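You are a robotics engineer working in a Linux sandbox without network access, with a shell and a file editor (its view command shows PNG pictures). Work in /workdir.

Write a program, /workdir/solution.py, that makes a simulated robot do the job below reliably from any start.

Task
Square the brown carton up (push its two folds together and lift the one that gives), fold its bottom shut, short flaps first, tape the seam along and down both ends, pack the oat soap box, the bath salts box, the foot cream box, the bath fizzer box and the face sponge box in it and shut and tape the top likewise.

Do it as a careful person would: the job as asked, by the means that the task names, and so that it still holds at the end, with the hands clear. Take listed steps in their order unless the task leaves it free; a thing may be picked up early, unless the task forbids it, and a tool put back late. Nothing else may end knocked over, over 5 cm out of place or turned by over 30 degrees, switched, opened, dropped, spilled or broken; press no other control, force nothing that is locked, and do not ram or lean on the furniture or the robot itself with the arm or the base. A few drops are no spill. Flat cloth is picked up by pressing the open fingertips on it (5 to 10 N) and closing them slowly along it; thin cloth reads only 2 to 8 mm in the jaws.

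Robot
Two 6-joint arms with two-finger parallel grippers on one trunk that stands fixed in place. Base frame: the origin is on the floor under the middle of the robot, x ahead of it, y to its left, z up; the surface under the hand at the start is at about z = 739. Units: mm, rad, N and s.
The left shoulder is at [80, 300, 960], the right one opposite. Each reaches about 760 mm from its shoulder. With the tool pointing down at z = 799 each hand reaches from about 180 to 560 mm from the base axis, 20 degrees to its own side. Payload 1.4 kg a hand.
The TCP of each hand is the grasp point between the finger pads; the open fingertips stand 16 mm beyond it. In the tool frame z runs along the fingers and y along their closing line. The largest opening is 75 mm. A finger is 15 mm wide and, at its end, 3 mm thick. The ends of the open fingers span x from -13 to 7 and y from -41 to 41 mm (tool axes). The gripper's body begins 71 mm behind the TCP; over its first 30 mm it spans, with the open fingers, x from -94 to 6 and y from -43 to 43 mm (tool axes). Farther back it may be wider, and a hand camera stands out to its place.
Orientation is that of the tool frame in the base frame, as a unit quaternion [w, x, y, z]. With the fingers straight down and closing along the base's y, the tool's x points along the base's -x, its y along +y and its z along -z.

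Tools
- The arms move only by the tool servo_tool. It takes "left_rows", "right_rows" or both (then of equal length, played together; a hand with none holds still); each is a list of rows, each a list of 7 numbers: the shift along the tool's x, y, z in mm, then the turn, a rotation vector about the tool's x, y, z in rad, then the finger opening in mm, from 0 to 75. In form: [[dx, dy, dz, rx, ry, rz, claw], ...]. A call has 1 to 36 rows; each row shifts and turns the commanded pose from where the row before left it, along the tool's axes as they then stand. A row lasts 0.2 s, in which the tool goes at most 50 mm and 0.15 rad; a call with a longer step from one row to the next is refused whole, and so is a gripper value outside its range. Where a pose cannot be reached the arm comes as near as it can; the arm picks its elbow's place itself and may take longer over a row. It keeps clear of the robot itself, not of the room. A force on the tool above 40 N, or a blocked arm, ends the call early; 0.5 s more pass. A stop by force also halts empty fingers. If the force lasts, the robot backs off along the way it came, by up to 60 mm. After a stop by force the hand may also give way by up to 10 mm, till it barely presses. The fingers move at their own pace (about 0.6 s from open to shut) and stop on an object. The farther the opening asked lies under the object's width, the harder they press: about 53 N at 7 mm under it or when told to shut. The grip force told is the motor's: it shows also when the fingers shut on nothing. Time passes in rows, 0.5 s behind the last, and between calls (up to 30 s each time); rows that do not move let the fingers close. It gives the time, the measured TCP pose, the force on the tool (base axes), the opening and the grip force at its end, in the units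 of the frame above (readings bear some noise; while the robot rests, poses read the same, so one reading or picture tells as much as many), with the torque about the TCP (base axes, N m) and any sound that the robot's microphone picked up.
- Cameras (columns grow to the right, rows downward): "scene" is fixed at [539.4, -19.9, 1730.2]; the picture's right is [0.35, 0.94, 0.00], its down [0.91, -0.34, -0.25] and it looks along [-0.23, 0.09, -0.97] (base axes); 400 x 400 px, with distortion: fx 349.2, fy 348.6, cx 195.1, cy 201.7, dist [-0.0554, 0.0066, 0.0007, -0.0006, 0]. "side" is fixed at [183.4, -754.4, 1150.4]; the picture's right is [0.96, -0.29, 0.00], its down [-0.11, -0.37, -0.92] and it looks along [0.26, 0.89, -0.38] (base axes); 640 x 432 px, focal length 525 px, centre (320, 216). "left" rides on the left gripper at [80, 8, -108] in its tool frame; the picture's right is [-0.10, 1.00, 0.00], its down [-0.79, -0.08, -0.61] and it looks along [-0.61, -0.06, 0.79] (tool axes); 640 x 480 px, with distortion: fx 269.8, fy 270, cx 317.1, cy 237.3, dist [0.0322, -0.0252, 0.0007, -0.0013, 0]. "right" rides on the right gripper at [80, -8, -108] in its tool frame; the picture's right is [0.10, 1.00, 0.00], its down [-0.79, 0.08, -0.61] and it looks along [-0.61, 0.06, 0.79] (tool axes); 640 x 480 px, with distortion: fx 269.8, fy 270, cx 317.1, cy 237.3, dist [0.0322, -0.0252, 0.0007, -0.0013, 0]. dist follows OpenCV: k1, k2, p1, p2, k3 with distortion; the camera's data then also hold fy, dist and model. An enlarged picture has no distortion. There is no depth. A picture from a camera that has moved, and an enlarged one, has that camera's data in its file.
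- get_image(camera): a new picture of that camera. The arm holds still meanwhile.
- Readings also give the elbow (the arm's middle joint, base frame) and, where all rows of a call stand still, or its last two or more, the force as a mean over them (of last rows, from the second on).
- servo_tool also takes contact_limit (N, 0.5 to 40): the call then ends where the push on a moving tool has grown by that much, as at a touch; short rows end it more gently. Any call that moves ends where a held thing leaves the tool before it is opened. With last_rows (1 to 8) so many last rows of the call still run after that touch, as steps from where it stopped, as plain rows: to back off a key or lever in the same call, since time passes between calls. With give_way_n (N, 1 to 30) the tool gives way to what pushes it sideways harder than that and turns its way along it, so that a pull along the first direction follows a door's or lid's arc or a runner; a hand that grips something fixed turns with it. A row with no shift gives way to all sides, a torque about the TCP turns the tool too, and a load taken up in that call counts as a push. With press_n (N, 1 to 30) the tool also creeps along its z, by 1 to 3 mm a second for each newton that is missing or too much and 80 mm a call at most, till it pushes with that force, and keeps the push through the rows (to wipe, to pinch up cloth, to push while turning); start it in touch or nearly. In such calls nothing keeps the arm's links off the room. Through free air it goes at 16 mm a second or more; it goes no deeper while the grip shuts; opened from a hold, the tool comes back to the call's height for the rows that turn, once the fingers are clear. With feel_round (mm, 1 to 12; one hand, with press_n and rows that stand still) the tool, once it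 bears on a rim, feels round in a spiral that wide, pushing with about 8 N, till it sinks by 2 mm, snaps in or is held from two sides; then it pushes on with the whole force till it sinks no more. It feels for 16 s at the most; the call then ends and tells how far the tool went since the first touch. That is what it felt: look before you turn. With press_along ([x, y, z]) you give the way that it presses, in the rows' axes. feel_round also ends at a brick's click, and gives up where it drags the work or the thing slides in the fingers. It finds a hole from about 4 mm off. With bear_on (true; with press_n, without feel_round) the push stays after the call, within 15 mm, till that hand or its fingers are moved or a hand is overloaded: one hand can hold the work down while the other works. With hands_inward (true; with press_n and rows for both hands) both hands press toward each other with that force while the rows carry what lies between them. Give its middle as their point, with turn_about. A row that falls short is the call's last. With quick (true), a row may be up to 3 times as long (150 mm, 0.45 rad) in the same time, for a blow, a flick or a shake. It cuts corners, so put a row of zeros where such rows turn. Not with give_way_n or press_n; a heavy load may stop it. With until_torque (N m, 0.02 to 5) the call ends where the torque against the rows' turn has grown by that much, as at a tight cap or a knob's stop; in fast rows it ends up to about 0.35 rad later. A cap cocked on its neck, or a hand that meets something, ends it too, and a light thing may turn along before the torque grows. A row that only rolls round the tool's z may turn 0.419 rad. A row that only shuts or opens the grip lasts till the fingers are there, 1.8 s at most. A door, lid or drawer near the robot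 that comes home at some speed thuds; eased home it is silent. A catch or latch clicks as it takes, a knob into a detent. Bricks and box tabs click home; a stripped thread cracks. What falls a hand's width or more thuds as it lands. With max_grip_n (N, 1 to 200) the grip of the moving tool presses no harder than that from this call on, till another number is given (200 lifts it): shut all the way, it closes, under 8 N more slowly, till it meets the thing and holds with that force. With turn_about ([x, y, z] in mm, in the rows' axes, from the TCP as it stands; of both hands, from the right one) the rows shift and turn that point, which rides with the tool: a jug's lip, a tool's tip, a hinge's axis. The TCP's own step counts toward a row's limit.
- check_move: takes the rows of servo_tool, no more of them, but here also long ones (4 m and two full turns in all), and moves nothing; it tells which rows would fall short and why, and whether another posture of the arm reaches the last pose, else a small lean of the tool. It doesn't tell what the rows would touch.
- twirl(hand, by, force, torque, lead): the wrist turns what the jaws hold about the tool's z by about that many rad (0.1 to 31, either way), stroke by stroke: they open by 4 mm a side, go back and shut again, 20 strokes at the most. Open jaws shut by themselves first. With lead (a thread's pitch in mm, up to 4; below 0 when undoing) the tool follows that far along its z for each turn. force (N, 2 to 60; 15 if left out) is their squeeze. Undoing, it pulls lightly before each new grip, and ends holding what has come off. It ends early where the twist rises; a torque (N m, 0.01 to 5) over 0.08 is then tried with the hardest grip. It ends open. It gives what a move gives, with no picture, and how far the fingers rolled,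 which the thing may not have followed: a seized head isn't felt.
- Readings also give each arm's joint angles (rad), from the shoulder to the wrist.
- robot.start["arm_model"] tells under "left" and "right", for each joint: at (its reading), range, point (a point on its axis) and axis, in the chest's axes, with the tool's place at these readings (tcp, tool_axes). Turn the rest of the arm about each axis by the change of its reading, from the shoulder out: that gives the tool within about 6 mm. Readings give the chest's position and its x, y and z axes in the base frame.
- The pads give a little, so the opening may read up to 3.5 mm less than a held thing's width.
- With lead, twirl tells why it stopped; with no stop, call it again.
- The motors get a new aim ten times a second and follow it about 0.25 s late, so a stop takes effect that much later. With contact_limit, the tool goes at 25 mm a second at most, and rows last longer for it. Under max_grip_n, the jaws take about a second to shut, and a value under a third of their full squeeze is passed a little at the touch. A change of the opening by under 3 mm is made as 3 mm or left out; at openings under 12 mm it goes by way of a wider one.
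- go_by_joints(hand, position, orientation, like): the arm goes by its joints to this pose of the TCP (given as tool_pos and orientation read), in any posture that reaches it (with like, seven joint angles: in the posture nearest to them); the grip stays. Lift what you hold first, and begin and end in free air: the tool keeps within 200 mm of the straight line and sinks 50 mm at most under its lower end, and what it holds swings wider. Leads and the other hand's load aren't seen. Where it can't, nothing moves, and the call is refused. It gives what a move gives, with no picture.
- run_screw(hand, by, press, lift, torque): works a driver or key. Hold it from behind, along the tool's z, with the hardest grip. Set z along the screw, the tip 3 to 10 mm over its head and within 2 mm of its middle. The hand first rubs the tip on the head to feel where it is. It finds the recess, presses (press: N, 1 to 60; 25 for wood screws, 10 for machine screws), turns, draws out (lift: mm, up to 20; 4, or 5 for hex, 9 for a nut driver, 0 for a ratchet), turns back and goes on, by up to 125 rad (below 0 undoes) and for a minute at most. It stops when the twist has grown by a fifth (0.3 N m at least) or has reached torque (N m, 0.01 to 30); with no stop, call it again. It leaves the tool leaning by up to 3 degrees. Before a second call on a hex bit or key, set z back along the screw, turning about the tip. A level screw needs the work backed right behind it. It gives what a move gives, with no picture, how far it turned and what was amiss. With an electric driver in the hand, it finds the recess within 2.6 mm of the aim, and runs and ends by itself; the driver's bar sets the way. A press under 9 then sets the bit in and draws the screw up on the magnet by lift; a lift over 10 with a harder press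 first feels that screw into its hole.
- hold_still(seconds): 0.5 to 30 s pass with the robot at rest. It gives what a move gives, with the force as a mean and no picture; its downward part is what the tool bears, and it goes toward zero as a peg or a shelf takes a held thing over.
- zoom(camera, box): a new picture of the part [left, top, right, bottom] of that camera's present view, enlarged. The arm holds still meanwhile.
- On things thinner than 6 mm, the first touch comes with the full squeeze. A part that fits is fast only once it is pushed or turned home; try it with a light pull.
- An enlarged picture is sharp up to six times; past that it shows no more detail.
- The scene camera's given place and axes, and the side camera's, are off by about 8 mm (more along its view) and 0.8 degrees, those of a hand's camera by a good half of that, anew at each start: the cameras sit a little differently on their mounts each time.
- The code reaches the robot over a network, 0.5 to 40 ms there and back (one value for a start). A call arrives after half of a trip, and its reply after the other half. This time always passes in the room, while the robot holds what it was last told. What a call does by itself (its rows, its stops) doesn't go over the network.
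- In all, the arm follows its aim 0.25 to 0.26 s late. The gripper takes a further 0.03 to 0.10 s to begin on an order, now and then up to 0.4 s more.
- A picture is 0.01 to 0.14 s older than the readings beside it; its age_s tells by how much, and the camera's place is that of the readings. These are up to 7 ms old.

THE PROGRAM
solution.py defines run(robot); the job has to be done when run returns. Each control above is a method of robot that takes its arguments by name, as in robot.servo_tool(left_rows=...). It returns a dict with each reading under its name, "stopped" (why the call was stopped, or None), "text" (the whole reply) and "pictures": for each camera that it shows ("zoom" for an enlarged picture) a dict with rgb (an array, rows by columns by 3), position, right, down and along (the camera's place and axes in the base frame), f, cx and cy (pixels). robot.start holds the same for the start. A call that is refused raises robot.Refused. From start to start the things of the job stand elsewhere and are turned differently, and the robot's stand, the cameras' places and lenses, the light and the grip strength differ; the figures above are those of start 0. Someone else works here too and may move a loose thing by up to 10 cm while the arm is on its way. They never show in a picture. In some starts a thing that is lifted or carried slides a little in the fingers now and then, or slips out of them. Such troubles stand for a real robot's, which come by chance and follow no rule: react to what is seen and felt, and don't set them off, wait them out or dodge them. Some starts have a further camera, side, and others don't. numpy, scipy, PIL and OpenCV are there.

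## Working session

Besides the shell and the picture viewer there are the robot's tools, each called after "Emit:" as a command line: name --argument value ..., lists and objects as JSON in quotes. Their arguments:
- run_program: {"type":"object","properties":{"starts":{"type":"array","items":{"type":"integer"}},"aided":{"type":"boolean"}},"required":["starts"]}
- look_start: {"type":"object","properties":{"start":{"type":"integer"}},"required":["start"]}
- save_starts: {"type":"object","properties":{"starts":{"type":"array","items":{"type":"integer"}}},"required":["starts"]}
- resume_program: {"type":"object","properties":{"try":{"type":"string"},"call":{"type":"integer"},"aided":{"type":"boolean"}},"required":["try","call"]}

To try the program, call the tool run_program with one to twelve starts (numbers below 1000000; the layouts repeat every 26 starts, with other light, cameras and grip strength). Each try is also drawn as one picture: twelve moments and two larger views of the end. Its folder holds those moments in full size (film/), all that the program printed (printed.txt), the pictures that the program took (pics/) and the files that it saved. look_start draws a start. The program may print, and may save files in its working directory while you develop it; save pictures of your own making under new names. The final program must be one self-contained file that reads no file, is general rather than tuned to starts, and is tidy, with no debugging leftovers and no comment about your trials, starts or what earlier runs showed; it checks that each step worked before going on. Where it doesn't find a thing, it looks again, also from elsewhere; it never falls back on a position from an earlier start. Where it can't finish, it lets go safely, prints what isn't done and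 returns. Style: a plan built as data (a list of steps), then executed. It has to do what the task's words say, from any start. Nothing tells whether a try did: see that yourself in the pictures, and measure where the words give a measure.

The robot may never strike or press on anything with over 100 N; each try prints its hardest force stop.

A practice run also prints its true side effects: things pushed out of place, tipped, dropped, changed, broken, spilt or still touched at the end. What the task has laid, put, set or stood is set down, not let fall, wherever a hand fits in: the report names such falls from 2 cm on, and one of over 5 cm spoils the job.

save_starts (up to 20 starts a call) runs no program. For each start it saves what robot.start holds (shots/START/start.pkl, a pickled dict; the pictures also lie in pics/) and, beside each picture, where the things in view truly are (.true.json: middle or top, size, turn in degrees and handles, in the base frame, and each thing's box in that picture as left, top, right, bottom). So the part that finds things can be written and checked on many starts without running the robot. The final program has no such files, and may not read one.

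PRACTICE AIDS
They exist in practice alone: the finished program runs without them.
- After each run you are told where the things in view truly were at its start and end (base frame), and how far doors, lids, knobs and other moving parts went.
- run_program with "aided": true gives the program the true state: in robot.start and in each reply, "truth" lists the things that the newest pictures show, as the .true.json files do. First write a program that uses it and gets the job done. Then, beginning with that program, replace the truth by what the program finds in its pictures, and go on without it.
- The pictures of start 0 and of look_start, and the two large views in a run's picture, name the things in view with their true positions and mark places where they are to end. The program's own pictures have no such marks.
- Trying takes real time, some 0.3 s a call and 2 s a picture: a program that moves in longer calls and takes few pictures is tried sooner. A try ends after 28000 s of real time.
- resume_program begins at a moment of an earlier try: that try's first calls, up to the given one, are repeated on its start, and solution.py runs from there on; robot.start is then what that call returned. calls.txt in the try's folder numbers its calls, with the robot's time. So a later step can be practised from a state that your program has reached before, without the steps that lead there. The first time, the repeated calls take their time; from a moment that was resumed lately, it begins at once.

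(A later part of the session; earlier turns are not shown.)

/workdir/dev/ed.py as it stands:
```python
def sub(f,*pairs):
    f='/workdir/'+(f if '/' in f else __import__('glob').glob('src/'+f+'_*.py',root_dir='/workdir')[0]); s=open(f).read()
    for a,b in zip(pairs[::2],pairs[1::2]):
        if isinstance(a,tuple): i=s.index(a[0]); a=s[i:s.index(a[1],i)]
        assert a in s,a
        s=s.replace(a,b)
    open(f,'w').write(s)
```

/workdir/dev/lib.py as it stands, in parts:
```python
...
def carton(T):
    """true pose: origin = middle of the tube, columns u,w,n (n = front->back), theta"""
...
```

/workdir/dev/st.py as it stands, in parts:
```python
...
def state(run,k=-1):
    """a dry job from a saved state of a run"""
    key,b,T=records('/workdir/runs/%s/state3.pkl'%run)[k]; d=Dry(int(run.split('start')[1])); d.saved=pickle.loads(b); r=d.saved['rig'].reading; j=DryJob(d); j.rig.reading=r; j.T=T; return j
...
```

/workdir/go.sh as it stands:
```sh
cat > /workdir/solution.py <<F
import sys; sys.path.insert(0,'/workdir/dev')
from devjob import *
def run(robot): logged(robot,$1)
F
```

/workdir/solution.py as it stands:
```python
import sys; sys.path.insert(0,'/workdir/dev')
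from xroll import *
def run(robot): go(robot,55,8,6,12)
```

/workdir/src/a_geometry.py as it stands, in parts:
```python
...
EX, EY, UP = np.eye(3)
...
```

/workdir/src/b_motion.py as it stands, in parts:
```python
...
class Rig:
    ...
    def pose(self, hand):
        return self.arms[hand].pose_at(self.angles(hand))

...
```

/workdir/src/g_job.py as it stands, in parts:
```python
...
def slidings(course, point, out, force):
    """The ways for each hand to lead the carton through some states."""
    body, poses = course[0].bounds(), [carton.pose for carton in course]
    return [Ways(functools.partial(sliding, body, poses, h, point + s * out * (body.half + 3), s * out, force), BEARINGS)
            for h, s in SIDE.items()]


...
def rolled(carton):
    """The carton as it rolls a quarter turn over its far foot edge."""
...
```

```bash
cd /workdir && python3 - <<'E'
import sys; sys.path.insert(0,'dev')
from ed import sub
sub('g','''    """The fingertips lift it by points low on the near side, between which it swings."""
    R, course = carton.pose.R, rolled(carton)
    return slidings(course, np.cross(UP, R[:, 0]) @ R * (0, 48, 36) - 14 * UP @ R, EX, 8)
''','''    """The fingertips lift it just clear of the table by points on the near side, between which it swings."""
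    R, course = carton.pose.R, rolled(carton)
    course[1:-1] = [state._replace(pose=state.pose + 10 * UP) for state in course[1:-1]]
    return slidings(course, np.cross(UP, R[:, 0]) @ R * (0, 55, 36) - 5 * UP @ R, EX, 6)
''')
E
cat dry.sh dsum.sh; cat drysum.py | head -30; cat src/b_motion.py
```

```text
# dry.sh FROM TO [first last]
A=$1; B=$2; shift; shift; rm -f /tmp/dry_*.txt
seq $A $B | xargs -P2 -I{} sh -c "python3 dev/dry3.py {} $* > /tmp/dry_{}.txt 2>&1"
cat /tmp/dry_*.txt | python3 drysum.py
cat /tmp/dA.txt /tmp/dB.txt | python3 -c "
import sys,re
st='';n=0
for l in sys.stdin:
    l=l.rstrip()
    if l.startswith('=='): st=l.split()[1]; t=l
    if 'slide ' in l: n+=1
    if l.startswith('##'): print('slides',n,'\n'+l,end=' '); n=0; continue
    m=re.match(r'  ([a-z ]+) (-?\d\.\d\d) ',l)
    if l.startswith('  !') or (m and float(m[2])<0.03 and m[1]!='station') or not l.startswith(('  ','==')) or 'File' in l: print('[%s]'%st,re.sub(r' cpu\d+','',l).strip()[:100],end='; ')
"
import sys,re
st='';n=0;o=[];h=''
def flush():
    if h and (o or n>11): print(h,'slides',n,*o)
for l in sys.stdin:
    l=l.rstrip()
    if l.startswith('=='): st=l.split()[1]
    if 'slide ' in l: n+=1
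    if l.startswith('##'): flush(); k=int(l.split()[1]); h='%d(L%d)'%(k,k%26); n=0; o=[]; continue
    m=re.match(r'  ([a-z ]+) (-?\d\.\d\d) ',l)
    if m and float(m[2])<-0.03 and m[1]!='station': o.append('[%s] %s %s;'%(st,m[1][:14],m[2]))
    elif (l.startswith('  !') and not re.search(r'margin -?0\.0[0-2] \[\]',l)) or not l.startswith(('  ','==')) or 'File' in l: o.append('[%s] %s;'%(st,re.sub(r' cpu\d+','',l).strip().split(': ')[-1][:70]))
flush()
from a_geometry import *
import sys  # DEV

# ---------------------------------------------------------------- motion

Aim = namedtuple("Aim", "pose grip force near", defaults=(None, ZERO, ()))
Aim.__doc__ = """A tool pose, the finger opening, the force to put on the work there,
and the blocks that nothing but shut fingertips may touch."""
Load = namedtuple("Load", "names grasp balls weight centre contact")
Load.__doc__ = """What a hand carries: the names of its blocks, the tool's pose on it, and in the
tool frame the balls that fill it, its weight's centre and the point that does the work."""
NO_LOAD = Load((), Pose(), np.zeros((0, 4)), 0, ZERO, TIP)
DOWN = axes(-UP, -EX)
TURNS = [turn(UP, way) @ turn(EY, -lean) @ turn(UP, roll - way) @ DOWN
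         for lean in range(0, 76, 15)
         for way in np.linspace(0, 360, max(1, round(22 * sin(lean))), endpoint=False)
         for roll in range(0, 360, 30)]
PARKED = vec(0.1, -0.7, 2.1, 1.15, 1.57, 0)


def tip_at(point, R):
    return Pose(point - R @ TIP, R)


def shifted(path, by):
    return [aim._replace(pose=aim.pose + by) for aim in path]


class Arm:
    """One arm. Its poses are true ones; its joint angles and its command are the motors'."""

    def __init__(self, hand):
        self.hand = hand
        self.base, self.offsets = Pose(), np.zeros(6)
        self.aim = self.command = None
        self.load, self.push, self.astray = NO_LOAD, ZERO, False

    def pose_at(self, q):
        return self.base @ tool_pose(self.hand, q + self.offsets)

    def solve(self, pose):
        """Joint angles for a pose, and how far (rad) they are from any limit."""
        q, margin = joints(self.hand, self.base.inverse() @ pose)
        q -= self.offsets
        return q, min(margin, *(q - JOINT_LOW).tolist(), *(JOINT_HIGH - q).tolist())

    def joints(self):
        return self.solve(self.aim.pose)[0]

    def yielding(self, aim):
        """The joint angles under whose command the soft joints come to rest at the aim."""
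        q = self.solve(aim.pose)[0]
        torque = joint_torque(self.hand, q + self.offsets, self.load.contact, aim.force)
        torque += joint_torque(self.hand, q + self.offsets, self.load.centre, UP * self.load.weight)
        return np.clip(q + torque / JOINT_STIFFNESS, JOINT_LOW, JOINT_HIGH)

    def balls(self, q, grip=None):
        grip = self.aim.grip if grip is None else grip
        carried = np.vstack([hand_balls(self.hand, grip), self.load.balls])
        balls = arm_balls(self.hand, np.atleast_2d(q) + self.offsets, carried)
        balls[..., :3] = self.base @ balls[..., :3]
        return balls


class Rig:
    """The robot, its last readings and the blocks that its arms keep clear of."""

    berth, doubted = 10, ()

    def __init__(self, robot):
        self.robot = robot
        self.reading = robot.start
        self.arms = {h: Arm(h) for h in SIDE}
        self.blocks = {}
        self.sounds = []
        self.random = np.random.default_rng(0)
        self.take_stock()

    def take_stock(self, *hands):
        """Take the measured poses for the commanded ones, till those can be set anew."""
        for h in hands or SIDE:
            arm = self.arms[h]
            arm.command, arm.astray = self.read_pose(h), True
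            arm.aim = Aim(self.pose(h), 0 if arm.load.weight else min(75, max(0, self.width(h))))

    def read_pose(self, hand):
        w, x, y, z = self.reading[hand + "_orientation"]
        return Pose(self.reading[hand + "_tool_pos"], Rotation.from_quat([x, y, z, w]).as_matrix())

    def angles(self, hand):
        return joints(hand, self.read_pose(hand))[0]

    def pose(self, hand):
        return self.arms[hand].pose_at(self.angles(hand))

    def width(self, hand):
        return self.reading[hand + "_width"]

    def force(self, hand):
        return vec(*self.reading.get(hand + "_mean force", self.reading[hand + "_force"]))

    def wait(self, seconds):
        self.reading = self.robot.hold_still(seconds=seconds)

    def move(self, paths, speed=25, rest=0):
        """Lead the hands through lists of aims, together, at so many mm a row."""
        paths = {h: [p] if isinstance(p, Aim) else p for h, p in paths.items()}
        tracks = {h: [self.arms[h].aim] for h in paths}
        for i in range(max(map(len, paths.values()))):
            legs, count = {}, 1
            for h, path in paths.items():
                a, b = tracks[h][-1], path[min(i, len(path) - 1)]
                legs[h] = a, b
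                contact = self.arms[h].load.contact
                count = max(count, norm(b.pose.p - a.pose.p) / speed, norm(b.force - a.force) / 4,
                            norm(b.pose @ contact - a.pose @ contact) / speed,
                            norm(turn_vector(a.pose.R.T @ b.pose.R)) / min(0.13, speed / 150))
            count = int(np.ceil(count - 1e-6))
            for h, (a, b) in legs.items():
                pivot = Pose(self.arms[h].load.contact)
                tracks[h] += [Aim((a.pose @ pivot).toward(b.pose @ pivot, t) @ pivot.inverse(),
                                  a.grip if b.grip is None else b.grip,
                                  a.force + (b.force - a.force) * t)
                              for t in np.arange(1, count + 1) / count]
        steps = [{h: track[k] for h, track in tracks.items()}
                 for k in range(1, len(tracks[next(iter(tracks))]))]
        self.play(steps + steps[-1:] * rest)

    def play(self, steps, **options):
        rows, origins = {h: [] for h in steps[0]}, []
        for k, step in enumerate(steps):
            commands = {h: tool_pose(h, self.arms[h].yielding(aim)) for h, aim in step.items()}
            jumps = [self.arms[h].command.inverse() @ c for h, c in commands.items()]
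            count = 1 + int(max(max(norm(j.p) / 49, norm(turn_vector(j.R)) / 0.147) for j in jumps))
            origins += [k] * count
            for h, aim in step.items():
                arm = self.arms[h]
                first = arm.command
                for t in np.arange(1, count + 1) / count:
                    command = first.toward(commands[h], t)
                    row = arm.command.inverse() @ command
                    rows[h].append([float(v) for v in (*row.p, *turn_vector(row.R), aim.grip)])
                    arm.command, arm.aim, arm.push = command, aim, aim.force
        aims = {h: arm.aim for h, arm in self.arms.items()}
        for k in range(0, len(origins), 36):
            self.reading = self.robot.servo_tool(**{h + "_rows": r[k:k + 36] for h, r in rows.items()}, **options)
            self.sounds += re.findall(r"\w+", str(self.reading.get("heard", "")))
            self.berth = min(20, self.berth + 3 * ("meet the robot's body" in self.reading["text"]))
            trouble = self.reading["stopped"]
            for h, arm in self.arms.items():
                arm.astray |= h + " hand out of reach" in self.reading["text"]
                if arm.load.weight and (self.width(h) < 12 or h + " hand): the held thing left" in str(trouble)):
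                    trouble, arm.load = "the %s has slipped from the fingers" % arm.load.names[0], NO_LOAD
            if self.reading["stopped"]:
                self.take_stock()
            if idle := re.search(r"row (\d+).*the held thing left", str(trouble)):
                return self.play([{**aims, **step} for step in steps[origins[k + int(idle[1]) - 1]:]], **options)
            if trouble:
                raise Failed(trouble)

    def resync(self, hand):
        """A stop or a row that falls short changes the robot's command; bring that back to the one kept here."""
        arm = self.arms[hand]
        off = norm(arm.aim.pose.p - self.pose(hand).p)
        if arm.astray or off > 9:
            x, y, z, w = Rotation.from_matrix(arm.command.R).as_quat().tolist()
            try:
                self.reading = self.robot.go_by_joints(hand=hand, position=arm.command.p.tolist(),
                                                       orientation=[w, x, y, z])
                self.syncs = getattr(self, "syncs", []) + [(hand[0], arm.astray, round(off), round(norm(arm.aim.pose.p - self.pose(hand).p)))]  # DEV
                arm.astray = False
            except self.robot.Refused:
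                print("  >> refused", hand, arm.astray, round(off), str(sys.exc_info()[1])[:80])  # DEV
                if arm.astray or off > 22:
                    self.take_stock(hand)

    def shift(self, hand, by, **options):
        aim = self.arms[hand].aim
        self.move({hand: Aim(aim.pose + by, aim.grip)}, **options)

    def grip(self, hand, opening, force=200):
        self.play([{hand: self.arms[hand].aim._replace(grip=opening)}] * 3, max_grip_n=force)

    def lag(self, hand, aim):
        contact = self.arms[hand].load.contact
        return aim.pose @ contact - self.pose(hand) @ contact

    def steer(self, hand, path, speed, limit=28):
        """Follow a path aim by aim, making up for where the soft arm comes to rest; gives the last lag."""
        trim = ZERO
        for aim in path:
            self.move({hand: aim._replace(pose=aim.pose + trim)}, speed, rest=1)
            lag = self.lag(hand, aim)
            if norm(lag) > limit:
                raise Failed("the %s hand has met something on its way" % hand)
            trim = np.clip(trim + 0.7 * lag, -10, 10)
        return lag

    def lead(self, paths, speed):
        """Follow paths with a thing between both hands' tips, squeezing along the line between them."""
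        trims, swing = {h: ZERO for h in SIDE}, np.eye(3)
        for pair in zip(*(paths[h] for h in SIDE)):
            aims = dict(zip(SIDE, pair))
            self.move({h: aim._replace(pose=aim.pose + trims[h], force=swing @ aim.force)
                       for h, aim in aims.items()}, speed, rest=1)
            lags = {h: self.lag(h, aim) * (1, 1, 0) for h, aim in aims.items()}
            line = pair[0].pose @ TIP - pair[1].pose @ TIP
            askew = lags["left"] - lags["right"]
            trims = {h: np.clip(trims[h] + 0.5 * (lags[h] - s * unit(line) * (askew @ unit(line)) / 2), -30, 30)
                     for h, s in SIDE.items()}
            swing = turn(UP, heading(line - askew) - heading(line))
            self.lags = getattr(self, "lags", [])[-20:] + ["%d,%d/%d,%d" % (*lags["left"][:2], *lags["right"][:2])]  # DEV
            if max(map(norm, lags.values())) > 45 or askew @ unit(line) > 24:
                raise Failed("the fingertips have slipped")

    def gaps(self, hand, q, grip=None, ignore=()):
        """Clearance (mm) of the arm at each of the joint angles."""
        balls = self.arms[hand].balls(q, grip)
        ignore = (*ignore, *self.arms[hand].load.names)
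        blocks = ROBOT_BLOCKS + [b for name, b in self.blocks.items() if name not in ignore]
        gaps = [block_gap(balls, block) for block in blocks]
        gaps.append(block_gap(balls[:, :-LINK_BALLS], Block(Pose(SHOULDER * (1, SIDE[hand], 1)), vec(55, 55, 55))))
        if "other arm" not in ignore:
            other = self.arms[OTHER[hand]]
            gaps.append(ball_gap(balls, other.balls(other.joints())) - 10)
        return np.min(gaps, 0)

    def ease(self, paths, ignore=(), beat=-np.inf):
        """How easily the paths can be followed; below zero they cannot.

        An ignored other arm is taken to be on its own path, or else parked.
        """
        score, angles = 1, {}
        for h, path in paths.items():
            angles[h] = []
            for aim in path:
                q, margin = self.arms[h].solve(aim.pose)
                score = min(score, margin - 0.05)
                if score <= beat:
                    return score
                angles[h].append(q)
        for h, path in paths.items():
            for aim, q in zip(path, angles[h]):
                if aim.near and score > beat:
                    balls = self.arms[h].balls(q, aim.grip)[:, 0 if aim.grip else FINGERTIP_BALLS:]
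                    score = min(score, *(block_gap(balls, block)[0] / 25 for block in aim.near))
        if score <= beat:
            return score
        grips = {h: max(a.grip or 0 for a in path) for h, path in paths.items()}
        commands = {h: [(self.arms[h].yielding(aim) if aim.force.any() else q) - self.arms[h].offsets
                        for aim, q in zip(path, angles[h])] for h, path in paths.items()}
        balls = {h: arm.balls(angles[h] + commands[h], grips[h]) if h in paths else arm.balls(PARKED)
                 for h, arm in self.arms.items()}
        if "other arm" in ignore:
            score = min(score, (ball_gap(*balls.values()).min() - 8) / 50)
        for h in paths:
            score = min(score, self.gaps(h, angles[h], grips[h], ignore).min() / 60,
                        (block_gap(balls[h], ROBOT_BLOCKS[0]).min() - self.berth) / 30)
        return score

    def best(self, make, options, ignore=(), enough=np.inf, least=-np.inf):
        """The easiest of the paths that make(*option) gives: (ease, option, paths).

        An option that has just failed counts as barely possible, and as less with each failure.
        """
        best = (least, None, None)
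        for option in options:
            paths = make(*option)
            score = self.ease(paths, ignore, best[0]) if paths else least
            if self.doubted and score > best[0] and str(option) in self.doubted:
                score = min(score, 0.1) - 0.04 * self.doubted.count(str(option))
            if score > best[0]:
                best = (score, option, paths)
            if score >= enough:
                break
        return best

    def route(self, hand, goal, grip, ignore):
        """Joint angles that lead from the arm's aim to the goal through free air."""
        arm = self.arms[hand]
        first = arm.joints()
        ends = np.array([first, goal])
        weight = vec(450, 450, 400, 250, 200, 130) + 150 * bool(arm.load.weight > 3)
        end_gaps = self.gaps(hand, ends, grip, ignore)

        def margin(q):
            return arm.solve(arm.pose_at(q))[1]

        def free(a, b, room):
            q = np.linspace(a, b, int(norm((b - a) * weight) / 20) + 2)
            away = norm((q[:, None] - ends) * weight)
            needed = np.minimum(room, (end_gaps - 3 + 0.1 * away).min(1))
            return (all((self.gaps(hand, q[k::3], grip, ignore) >= needed[k::3]).all() for k in (1, 0, 2)[:len(q)])
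                    and min(map(margin, q)) > min(0.2, *map(margin, ends)) - 0.1)

        def length(way):
            return norm(np.diff(way, axis=0) * weight).sum()

        low, high = JOINT_LOW + vec(.2, .8, .7, .25, .3, .25), JOINT_HIGH - vec(.2, .2, .2, .25, .3, .25)
        for room, spread in ((35, 0.5), (25, 0.8), (15, 1.2), (8, 1.2)):
            ways = [ends]
            for _ in range(300):
                size = spread * self.random.uniform(0.2, 1)
                common = self.random.normal(0, size, 6)
                shares = [(0.5,), (0.1, 0.9), (0, 1), (0.1,), (0.9,)][self.random.integers(5)]
                vias = [first + (goal - first) * t + common + self.random.normal(0, size / 3, 6)
                        for t in shares]
                ways.append(np.array([first, *np.clip(vias, low, high), goal]))
            for way in sorted(ways, key=length):
                if all(free(a, b, room) for a, b in zip(way, way[1:])):
                    return way
        raise Failed("no free way for the %s arm" % hand)

    def travel(self, hand, aim, ignore=(), speed=40):
        """Go to an aim round everything known."""
        self.resync(hand)
        arm = self.arms[hand]
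        grip = arm.aim.grip if aim.grip is None else aim.grip
        way = self.route(hand, arm.solve(aim.pose)[0], grip, ignore)
        for a, b in zip(way, way[1:]):
            p, R, _ = forward(hand, np.linspace(a, b, 9))
            rows = max(norm(np.diff(p + R @ arm.load.contact, axis=0)).max() / speed,
                       norm(np.diff(p, axis=0)).max() / speed,
                       norm(turn_vector(np.swapaxes(R[:-1], 1, 2) @ R[1:])).max() / 0.125,
                       np.abs(b - a).max() / 8 / 0.2) * 8.4
            self.move({hand: [Aim(arm.pose_at(q), grip) for q in np.linspace(a, b, int(rows) + 2)[1:]]}, speed, rest=1)
            self.resync(hand)

    def park(self, *hands):
        for h in hands or SIDE:
            if norm(self.arms[h].joints() - PARKED) > 0.02:
                self.travel(h, Aim(self.arms[h].pose_at(PARKED)))

    def withdraw(self):
        """Ease off whatever the hands press on, and raise them till they are clear."""
        paths = {}
        for h, arm in self.arms.items():
            paths[h] = [Aim(arm.aim.pose + -15 * arm.push / max(norm(arm.push), 1), arm.aim.grip)]
            while len(paths[h]) < 11 and self.gaps(h, arm.solve(paths[h][-1].pose)[0], None, ["other arm"]) < 15:
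                higher = paths[h][-1].pose.back(8) + 14 * UP
                if arm.solve(higher)[1] < 0:
                    break
                paths[h].append(Aim(higher, arm.aim.grip))
        self.move(paths, 12)
```

```bash
cd /workdir && cat > dryl.sh <<'E'
# dryl.sh "LIST" [first last]
L=$1; shift; rm -f /tmp/dry_*.txt
echo $L | tr ' ' '\n' | xargs -P2 -I{} sh -c "python3 dev/dry3.py {} $* > /tmp/dry_{}.txt 2>&1"
cat /tmp/dry_*.txt | python3 drysum.py
E
time sh dryl.sh "0 4 6 17 23 14"
```

```text
0(L0) slides 1 [1] Traceback (most recent call last):; [1] File "/workdir/dev/dry3.py", line 72, in <module>; [1] File "/workdir/dev/devjob.py", line 52, in do; [1] File "/workdir/src/g_job.py", line 668, in attempt; [1] File "/workdir/src/g_job.py", line 342, in unfold; [1] File "/workdir/src/g_job.py", line 204, in bring; [1] File "/workdir/src/g_job.py", line 194, in slide; [1] File "/workdir/dev/dry3.py", line 34, in carry; [1] File "/workdir/src/g_job.py", line 146, in carry; [1] File "/workdir/src/g_job.py", line 128, in approach; [1] File "/workdir/src/b_motion.py", line 316, in travel; [1] File "/workdir/src/b_motion.py", line 168, in resync; [1] File "/workdir/dev/dbg.py", line 41, in __getattr__; [1] 'Dry' object has no attribute 'go_by_joints';
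14(L14) slides 1 [1] Traceback (most recent call last):; [1] File "/workdir/dev/dry3.py", line 72, in <module>; [1] File "/workdir/dev/devjob.py", line 52, in do; [1] File "/workdir/src/g_job.py", line 668, in attempt; [1] File "/workdir/src/g_job.py", line 342, in unfold; [1] File "/workdir/src/g_job.py", line 204, in bring; [1] File "/workdir/src/g_job.py", line 194, in slide; [1] File "/workdir/dev/dry3.py", line 34, in carry; [1] File "/workdir/src/g_job.py", line 146, in carry; [1] File "/workdir/src/g_job.py", line 128, in approach; [1] File "/workdir/src/b_motion.py", line 316, in travel; [1] File "/workdir/src/b_motion.py", line 168, in resync; [1] File "/workdir/dev/dbg.py", line 41, in __getattr__; [1] 'Dry' object has no attribute 'go_by_joints';
17(L17) slides 1 [1] Traceback (most recent call last):; [1] File "/workdir/dev/dry3.py", line 72, in <module>; [1] File "/workdir/dev/devjob.py", line 52, in do; [1] File "/workdir/src/g_job.py", line 668, in attempt; [1] File "/workdir/src/g_job.py", line 342, in unfold; [1] File "/workdir/src/g_job.py", line 204, in bring; [1] File "/workdir/src/g_job.py", line 194, in slide; [1] File "/workdir/dev/dry3.py", line 34, in carry; [1] File "/workdir/src/g_job.py", line 146, in carry; [1] File "/workdir/src/g_job.py", line 128, in approach; [1] File "/workdir/src/b_motion.py", line 316, in travel; [1] File "/workdir/src/b_motion.py", line 168, in resync; [1] File "/workdir/dev/dbg.py", line 41, in __getattr__; [1] 'Dry' object has no attribute 'go_by_joints';
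23(L23) slides 1 [1] Traceback (most recent call last):; [1] File "/workdir/dev/dry3.py", line 72, in <module>; [1] File "/workdir/dev/devjob.py", line 52, in do; [1] File "/workdir/src/g_job.py", line 668, in attempt; [1] File "/workdir/src/g_job.py", line 342, in unfold; [1] File "/workdir/src/g_job.py", line 204, in bring; [1] File "/workdir/src/g_job.py", line 194, in slide; [1] File "/workdir/dev/dry3.py", line 34, in carry; [1] File "/workdir/src/g_job.py", line 146, in carry; [1] File "/workdir/src/g_job.py", line 128, in approach; [1] File "/workdir/src/b_motion.py", line 316, in travel; [1] File "/workdir/src/b_motion.py", line 168, in resync; [1] File "/workdir/dev/dbg.py", line 41, in __getattr__; [1] 'Dry' object has no attribute 'go_by_joints';
4(L4) slides 1 [1] Traceback (most recent call last):; [1] File "/workdir/dev/dry3.py", line 72, in <module>; [1] File "/workdir/dev/devjob.py", line 52, in do; [1] File "/workdir/src/g_job.py", line 668, in attempt; [1] File "/workdir/src/g_job.py", line 342, in unfold; [1] File "/workdir/src/g_job.py", line 204, in bring; [1] File "/workdir/src/g_job.py", line 194, in slide; [1] File "/workdir/dev/dry3.py", line 34, in carry; [1] File "/workdir/src/g_job.py", line 146, in carry; [1] File "/workdir/src/g_job.py", line 128, in approach; [1] File "/workdir/src/b_motion.py", line 316, in travel; [1] File "/workdir/src/b_motion.py", line 168, in resync; [1] File "/workdir/dev/dbg.py", line 41, in __getattr__; [1] 'Dry' object has no attribute 'go_by_joints';
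6(L6) slides 1 [1] Traceback (most recent call last):; [1] File "/workdir/dev/dry3.py", line 72, in <module>; [1] File "/workdir/dev/devjob.py", line 52, in do; [1] File "/workdir/src/g_job.py", line 668, in attempt; [1] File "/workdir/src/g_job.py", line 342, in unfold; [1] File "/workdir/src/g_job.py", line 204, in bring; [1] File "/workdir/src/g_job.py", line 194, in slide; [1] File "/workdir/dev/dry3.py", line 34, in carry; [1] File "/workdir/src/g_job.py", line 146, in carry; [1] File "/workdir/src/g_job.py", line 128, in approach; [1] File "/workdir/src/b_motion.py", line 316, in travel; [1] File "/workdir/src/b_motion.py", line 168, in resync; [1] File "/workdir/dev/dbg.py", line 41, in __getattr__; [1] 'Dry' object has no attribute 'go_by_joints';
real	0m55.945s
user	1m14.347s
sys	0m3.127s
```

```bash
cd /workdir && sed -n 1,32p dev/dry3.py | cut -c1-170
```

```text
"""dry3.py STARTS(comma) step step ...: offline run from a calibrated survey"""
import sys,os; os.environ['DRY']='1'; sys.path[:0]=['/workdir/dev','/workdir','/workdir/src']
from devjob import *
import tools,traceback
import g_job
g_job.bare_spots=lambda *a:0; g_job.bare_spots.contrasts=0
class Refused(Exception): pass
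class Dry:
    Refused=Refused
    def __init__(s,n): s.S=s.start=tools.load(n%26); s.t=0; s.saved=None; s.seen=set()
    def rep(s,**k):
        r=dict(s.S,text='clock:',pictures={},clock=s.t,stopped=None); r.update(k)
        for h,a in s.rig.arms.items():
            P=tool_pose(h,a.joints()); q=Rotation.from_matrix(P.R).as_quat(); F=a.aim.force
            r[h+'_tool_pos']=list(P.p); r[h+'_orientation']=[q[3],*q[:3]]; r[h+'_width']=max(a.aim.grip,22 if a.load.weight else 3); r[h+'_force']=list(-F)
        return r
    def servo_tool(s,max_grip_n=None,**k):
        s.t+=.2*max(len(v) for v in k.values())+.5
        for h,a in s.rig.arms.items():
            m=a.solve(a.aim.pose)[1]; B=[k for k,b in [*enumerate(ROBOT_BLOCKS),*s.rig.blocks.items()] if k not in('carton','table','tape gun','handle',*GIFTS) and block_
            w=(h,*[f.lineno for f in traceback.extract_stack() if 'g_job' in f.filename])
            if h+'_rows' in k and (m<.01 or B) and w not in s.seen: print('  !',w,'margin %.2f'%m,B); s.seen.add(w)
        if max_grip_n:
            h=list(k)[0][:-5]; a=s.rig.arms[h].aim; B=[b for n,b in s.rig.blocks.items() if n in GIFTS and norm(b.pose.p-a.pose.p)<40]
            if not B and a.grip==0: return s.rep()|{h+'_width':22}
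            if B and a.grip==0: return s.rep()|{h+'_width':2*B[0].half[np.abs(a.pose.R[:,1]@B[0].pose.R).argmax()]}
        return s.rep()
    def hold_still(s,seconds): s.t+=seconds; return s.rep()
    def get_image(s,camera): return s.rep(pictures={camera:s.S['pictures'][camera]})
    def zoom(s,camera,box): return s.rep(pictures={'zoom':s.S['pictures'][camera]})
class DryJob(Dev):
    rnd=None
```

```bash
cd /workdir && sed -i 's/^    def hold_still(s,seconds): s.t+=seconds; return s.rep()/&\n    def go_by_joints(s,**k): return s.rep()/' dev/dry3.py && sed -i "s/ or 'File' in l: o.append/: o.append/" drysum.py && time sh dryl.sh "0 4 6 17 23 14"
```

```text
Still running in the background as job /tmp/bash_jobs.1000/e71e0325d169 (pid 5202).
```

```bash
cd /workdir && cat /tmp/bash_jobs.1000/e71e0325d169/std*; for n in 0 4 6 17 23 14; do grep -o 'cpu[0-9]*' /tmp/dry_$n.txt | tail -1; done; ps aux --sort=-%cpu | head -4 | cut -c1-150
```

```text
real	18m31.399s
user	28m10.652s
sys	0m5.520s
0(L0) slides 9 [1] squaring -0.07;
14(L14) slides 12
17(L17) slides 13 [2] ! ('left', 668, 353, 302, 131) margin 1.07 ['gift tray']; [6] ! ('right', 668, 540) margin -0.09 [];
23(L23) slides 9 [6] ! ('right', 668, 533, 482, 291, 264) margin 0.21 ['tape tray']; [6] ! ('right', 668, 533, 482, 291, 266, 251) margin 0.21 ['tape tray']; [6] ! ('right', 668, 533, 482, 291, 266, 252) margin 0.21 ['tape tray']; [6] ! ('right', 668, 534, 237) margin 0.06 ['tape tray']; [6] ! ('right', 668, 534, 238) margin 0.06 ['tape tray']; [6] ! ('right', 668, 540) margin -0.03 []; [6] ! ('right', 668, 554, 264) margin 0.06 ['tape tray']; [6] ! ('right', 668, 554, 266, 251) margin 0.06 ['tape tray']; [6] ! ('right', 668, 554, 266, 252) margin 0.06 ['tape tray']; [18] steadying the  -0.05;
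4(L4) slides 9 [13] ! ('left', 668, 600, 584, 290, 237) margin 0.21 ['gift tray'];
6(L6) slides 10 [13] ! ('left', 668, 600, 584, 290, 237) margin 0.42 ['gift tray'];
cpu395
cpu219
cpu232
cpu220
cpu141
cpu513
USER       PID %CPU %MEM    VSZ   RSS TTY      STAT START   TIME COMMAND
root       408  0.6  0.0      0     0 ?        I    19:12   1:15 [kdamond.0]
root         1  0.5  0.3  65604 13300 ?        S<Ll 19:12   1:06 /process_api --firecracker-init --addr 0.0.0.0:2024 --max-ws-buffer-size 32768 --bloc
```

```bash
cd /workdir && sh go.sh "0,None,6" && cp -r src old/src115
```

```text
(no output)
```

Emit:
run_program --starts '[104,105,106,107,108,109,110,111,112,113,121,127]' --aided true

```text
start 104: the simulator could not run this start; take another

start 105: the simulator could not run this start; take another

start 106: the simulator could not run this start; take another

start 107: the simulator could not run this start; take another

start 108: the simulator could not run this start; take another

start 109: the simulator could not run this start; take another

start 110: the simulator could not run this start; take another

start 111: the simulator could not run this start; take another

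start 112: the simulator could not run this start; take another

start 113: the simulator could not run this start; take another

start 121: the simulator could not run this start; take another

start 127: the simulator could not run this start; take another
```

```bash
cd /workdir; df -h . /tmp | cat; free -m; ls runs | sort -n | tail -3; du -sh runs; cat solution.py
```

```text
Filesystem      Size  Used Avail Use% Mounted on
/dev/vda        252G  7.3G   74G   9% /
/dev/vda        252G  7.3G   74G   9% /
               total        used        free      shared  buff/cache   available
Mem:            3983         358        3576          13         285        3625
Swap:              0           0           0
112_start87
113_start87
114_start87
4.8G	runs
import sys; sys.path.insert(0,'/workdir/dev')
from devjob import *
def run(robot): logged(robot,0,None,6)
```

Emit:
run_program --starts '[104,105,106,107,108,109,110,111,112,113,121,127]' --aided true

```text
start 104: the program ran to its end; ended at 1749 s after 900 calls; force stops 0; side effects: none; picture: runs/116_start104/film.png
truly, at the start (base frame, mm): brown carton middle [398.0, -30.0, 745.0], turned -106.0 degrees; oat soap box middle [334.0, 368.0, 766.0], turned -111.0 degrees; brown carton inside top [355.0, -18.0, 822.0], turned -106.0 degrees; bath salts box middle [418.0, 337.0, 769.0], turned -106.0 degrees; foot cream box middle [344.0, 260.0, 766.0], turned 163.0 degrees; bath fizzer box middle [274.0, 200.0, 770.0], turned 157.0 degrees; face sponge box middle [359.0, 172.0, 765.0], turned 166.0 degrees; brown carton front bottom flap middle [313.0, -6.0, 745.0], turned to 0.0 degrees (shut 90.0, open 0.0); brown carton left bottom flap middle [326.0, 27.0, 752.0], turned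 to 0.0 degrees (shut 90.0, open 0.0); brown carton back bottom flap middle [272.0, -151.0, 754.0], turned to 0.0 degrees (shut 90.0, open 0.0); brown carton left wall middle [408.0, 4.0, 752.0], turned to 2.0 degrees (shut 90.0, open 0.0); gift tray middle [348.0, 273.0, 750.0], turned 161.0 degrees; brown carton right bottom flap middle [267.0, -185.0, 748.0], turned to -0.0 degrees (shut 90.0, open 0.0); brown carton back wall middle [358.0, -174.0, 754.0], turned to 178.0 degrees (shut 90.0, open 0.0); brown carton right wall middle [348.0, -208.0, 748.0], turned to 2.0 degrees (shut 90.0, open 0.0); brown carton left top flap middle [489.0, -19.0, 752.0], turned to 0.0 degrees (shut 90.0, open 0.0)
truly, at the end (base frame, mm): brown carton middle [518.0, -64.0, 796.0], turned -57.0 degrees; oat soap box middle [414.0, -135.0, 767.0], turned -57.0 degrees; brown carton inside top [454.0, -105.0, 751.0], turned -57.0 degrees; bath salts box middle [496.0, -80.0, 770.0], turned -57.0 degrees; foot cream box middle [452.0, -108.0, 767.0], turned -57.0 degrees; bath fizzer box middle [430.0, -125.0, 803.0], turned -144.0 degrees; face sponge box middle [485.0, -89.0, 804.0], turned -55.0 degrees; brown carton back top flap middle [422.0, -128.0, 846.0], turned to 90.3 degrees (shut 90.0, open 0.0); gift tray middle [348.0, 274.0, 750.0], turned 161.0 degrees; brown carton back wall middle [390.0, -148.0, 796.0], turned to 90.8 degrees (shut 90.0, open 0.0); brown carton right top flap middle [494.0, -168.0, 843.0], turned to 90.1 degrees (shut 90.0, open 0.0); brown carton left top flap middle [414.0, -44.0, 843.0], turned to 90.0 degrees (shut 90.0, open 0.0); brown carton front top flap middle [486.0, -84.0, 846.0], turned to 90.3 degrees (shut 90.0, open 0.0);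 red tape gun middle [449.0, -398.0, 779.0], turned -6.0 degrees; brown carton right wall middle [514.0, -200.0, 796.0], turned to 89.2 degrees (shut 90.0, open 0.0); brown carton back bottom flap middle [422.0, -128.0, 745.0], turned to 90.0 degrees (shut 90.0, open 0.0)
truly, parts that move: brown carton front bottom flap turns from 90 (shut) to 0 (open) degrees: 0 at the start, -0.5 to 90.3 on the way, 90 at the end; brown carton left bottom flap turns from 90 (shut) to 0 (open) degrees: 0 at the start, -0.8 to 145.6 on the way, 89.7 at the end; brown carton back bottom flap turns from 90 (shut) to 0 (open) degrees: 0 at the start, -2.5 to 90.3 on the way, 90 at the end; brown carton left wall turns from 90 (shut) to 0 (open) degrees: 2 at the start, 2 to 135 on the way, 89.2 at the end; brown carton right bottom flap turns from 90 (shut) to 0 (open) degrees: -0 at the start, -0.7 to 143.6 on the way, 89.7 at the end; brown carton back wall turns from 90 (shut) to 0 (open) degrees: 178 at the start, 45 to 178 on the way, 90.8 at the end; brown carton right wall turns from 90 (shut) to 0 (open) degrees: 2 at the start, 2 to 135 on the way, 89.2 at the end; brown carton left top flap turns from 90 (shut) to 0 (open) degrees: 0 at the start, 0 to 143.3 on the way, 90 at the end
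[12] the gap between the boxes is too narrow
[15] the bath fizzer box does not show in the carton
last step 19

start 105: the program ran to its end; ended at 1819 s after 997 calls; force stops 2, the hardest at 40 N; side effects: none; picture: runs/116_start105/film.png
truly, at the start (base frame, mm): oat soap box middle [653.0, 165.0, 759.0], turned 71.0 degrees; brown carton inside top [456.0, -48.0, 815.0], turned -114.0 degrees; bath salts box middle [568.0, 193.0, 762.0], turned 76.0 degrees; foot cream box middle [640.0, 273.0, 759.0], turned -15.0 degrees; bath fizzer box middle [707.0, 336.0, 763.0], turned -21.0 degrees; face sponge box middle [621.0, 360.0, 758.0], turned -12.0 degrees; brown carton back bottom flap middle [354.0, -167.0, 747.0], turned to 0.0 degrees (shut 90.0, open 0.0); brown carton right bottom flap middle [343.0, -201.0, 740.0], turned to -0.0 degrees (shut 90.0, open 0.0); brown carton front bottom flap middle [415.0, -30.0, 738.0], turned to 0.0 degrees (shut 90.0, open 0.0); brown carton back wall middle [435.0, -203.0, 747.0], turned to 178.0 degrees (shut 90.0, open 0.0); brown carton left bottom flap middle [433.0, 0.0, 744.0], turned to 0.0 degrees (shut 90.0, open 0.0); brown carton right wall middle [421.0, -236.0, 740.0], turned to 2.0 degrees (shut 90.0, open 0.0); brown carton left wall middle [511.0, -35.0, 744.0], turned to 2.0 degrees (shut 90.0, open 0.0); brown carton back top flap middle [516.0, -240.0, 747.0], turned to 0.0 degrees (shut 90.0, open 0.0); brown carton right top flap middle [498.0, -270.0, 740.0], turned to -0.0 degrees (shut 90.0, open 0.0); brown carton front top flap middle [577.0, -103.0, 738.0], turned to 0.0 degrees (shut 90.0, open 0.0)
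truly, at the end (base frame, mm): brown carton middle [446.0, -124.0, 788.0], turned 136.0 degrees; oat soap box middle [465.0, -97.0, 759.0], turned -44.0 degrees; brown carton inside top [499.0, -68.0, 744.0], turned 136.0 degrees; bath salts box middle [526.0, -33.0, 762.0], turned -43.0 degrees; foot cream box middle [498.0, -66.0, 759.0], turned -44.0 degrees; bath fizzer box middle [479.0, -88.0, 795.0], turned -44.0 degrees; face sponge box middle [522.0, -40.0, 796.0], turned 136.0 degrees; red tape gun middle [391.0, -456.0, 772.0], turned -13.0 degrees; brown carton front top flap middle [472.0, -96.0, 839.0], turned to 90.3 degrees (shut 90.0, open 0.0); tape tray middle [401.0, -458.0, 743.0], turned -105.0 degrees; brown carton right top flap middle [446.0, -16.0, 835.0], turned to 90.0 degrees (shut 90.0, open 0.0); brown carton left top flap middle [551.0, -119.0, 835.0], turned to 90.0 degrees (shut 90.0, open 0.0); brown carton right wall middle [418.0, 10.0, 788.0], turned to 89.3 degrees (shut 90.0, open 0.0); brown carton front bottom flap middle [472.0, -96.0, 738.0], turned to 90.0 degrees (shut 90.0, open 0.0); brown carton back top flap middle [525.0, -39.0, 839.0], turned to 90.3 degrees (shut 90.0, open 0.0); brown carton left wall middle [579.0, -145.0, 788.0], turned to 89.3 degrees (shut 90.0, open 0.0)
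truly, parts that move: brown carton back bottom flap turns from 90 (shut) to 0 (open) degrees: 0 at the start, -2.6 to 90.3 on the way, 90 at the end; brown carton right bottom flap turns from 90 (shut) to 0 (open) degrees: -0 at the start, -0.3 to 145.5 on the way, 89.7 at the end; brown carton front bottom flap turns from 90 (shut) to 0 (open) degrees: 0 at the start, 0 to 90.3 on the way, 90 at the end; brown carton back wall turns from 90 (shut) to 0 (open) degrees: 178 at the start, 45 to 178 on the way, 90.7 at the end; brown carton left bottom flap turns from 90 (shut) to 0 (open) degrees: 0 at the start, 0 to 143.1 on the way, 89.7 at the end; brown carton right wall turns from 90 (shut) to 0 (open) degrees: 2 at the start, 2 to 135 on the way, 89.3 at the end; brown carton left wall turns from 90 (shut) to 0 (open) degrees: 2 at the start, 2 to 135 on the way, 89.3 at the end; brown carton back top flap turns from 90 (shut) to 0 (open) degrees: 0 at the start, -1.7 to 90.3 on the way, 90.3 at the end
[1] stopped in row 9 (right hand): the force on the tool passed its limit 
[1] stopped in row 9 (right hand): the force on the tool passed its limit 
last step 19

start 106: the program ran to its end; ended at 2120 s after 1253 calls; force stops 0; side effects: parcel cream is still touched; picture: runs/116_start106/film.png
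truly, at the start (base frame, mm): brown carton middle [474.0, -86.0, 741.0], turned -86.0 degrees; oat soap box middle [415.0, 304.0, 762.0], turned -89.0 degrees; brown carton inside top [429.0, -89.0, 818.0], turned -86.0 degrees; bath salts box middle [505.0, 306.0, 765.0], turned -84.0 degrees; foot cream box middle [465.0, 207.0, 762.0], turned -175.0 degrees; bath fizzer box middle [422.0, 125.0, 766.0], turned 179.0 degrees; face sponge box middle [512.0, 131.0, 761.0], turned -172.0 degrees; brown carton left bottom flap middle [386.0, -57.0, 747.0], turned to 0.0 degrees (shut 90.0, open 0.0); brown carton front bottom flap middle [385.0, -92.0, 741.0], turned to 0.0 degrees (shut 90.0, open 0.0); gift tray middle [464.0, 221.0, 746.0], turned -177.0 degrees; brown carton back bottom flap middle [396.0, -242.0, 750.0], turned to 0.0 degrees (shut 90.0, open 0.0); brown carton left wall middle [471.0, -51.0, 747.0], turned to 2.0 degrees (shut 90.0, open 0.0); brown carton right bottom flap middle [403.0, -277.0, 743.0], turned to -0.0 degrees (shut 90.0, open 0.0); brown carton back wall middle [485.0, -235.0, 750.0], turned to 178.0 degrees (shut 90.0, open 0.0); brown carton right wall middle [488.0, -270.0, 743.0], turned to 2.0 degrees (shut 90.0, open 0.0); brown carton left top flap middle [556.0, -44.0, 747.0], turned to 0.0 degrees (shut 90.0, open 0.0)
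truly, at the end (base frame, mm): brown carton middle [477.0, -107.0, 791.0], turned -119.0 degrees; oat soap box middle [393.0, -63.0, 762.0], turned 61.0 degrees; brown carton inside top [410.0, -70.0, 747.0], turned -119.0 degrees; bath salts box middle [452.0, -97.0, 765.0], turned 61.0 degrees; foot cream box middle [426.0, -84.0, 973.0], turned -119.0 degrees; bath fizzer box middle [425.0, 138.0, 766.0], turned -177.0 degrees; face sponge box middle [513.0, 132.0, 761.0], turned -173.0 degrees; brown carton front top flap middle [477.0, -107.0, 880.0], turned to 0.4 degrees (shut 90.0, open 0.0); brown carton back top flap middle [340.0, -36.0, 880.0], turned to -1.1 degrees (shut 90.0, open 0.0); brown carton right top flap middle [355.0, -170.0, 876.0], turned to 0.0 degrees (shut 90.0, open 0.0); brown carton left top flap middle [463.0, 26.0, 876.0], turned to 0.9 degrees (shut 90.0, open 0.0); brown carton back wall middle [341.0, -36.0, 791.0], turned to 91.4 degrees (shut 90.0, open 0.0); brown carton right wall middle [355.0, -170.0, 791.0], turned to 88.6 degrees (shut 90.0, open 0.0); brown carton left wall middle [463.0, 26.0, 791.0], turned to 88.6 degrees (shut 90.0, open 0.0); brown carton front bottom flap middle [444.0, -89.0, 741.0], turned to 90.0 degrees (shut 90.0, open 0.0); brown carton right bottom flap middle [373.0, -136.0, 745.0], turned to 89.7 degrees (shut 90.0, open 0.0)
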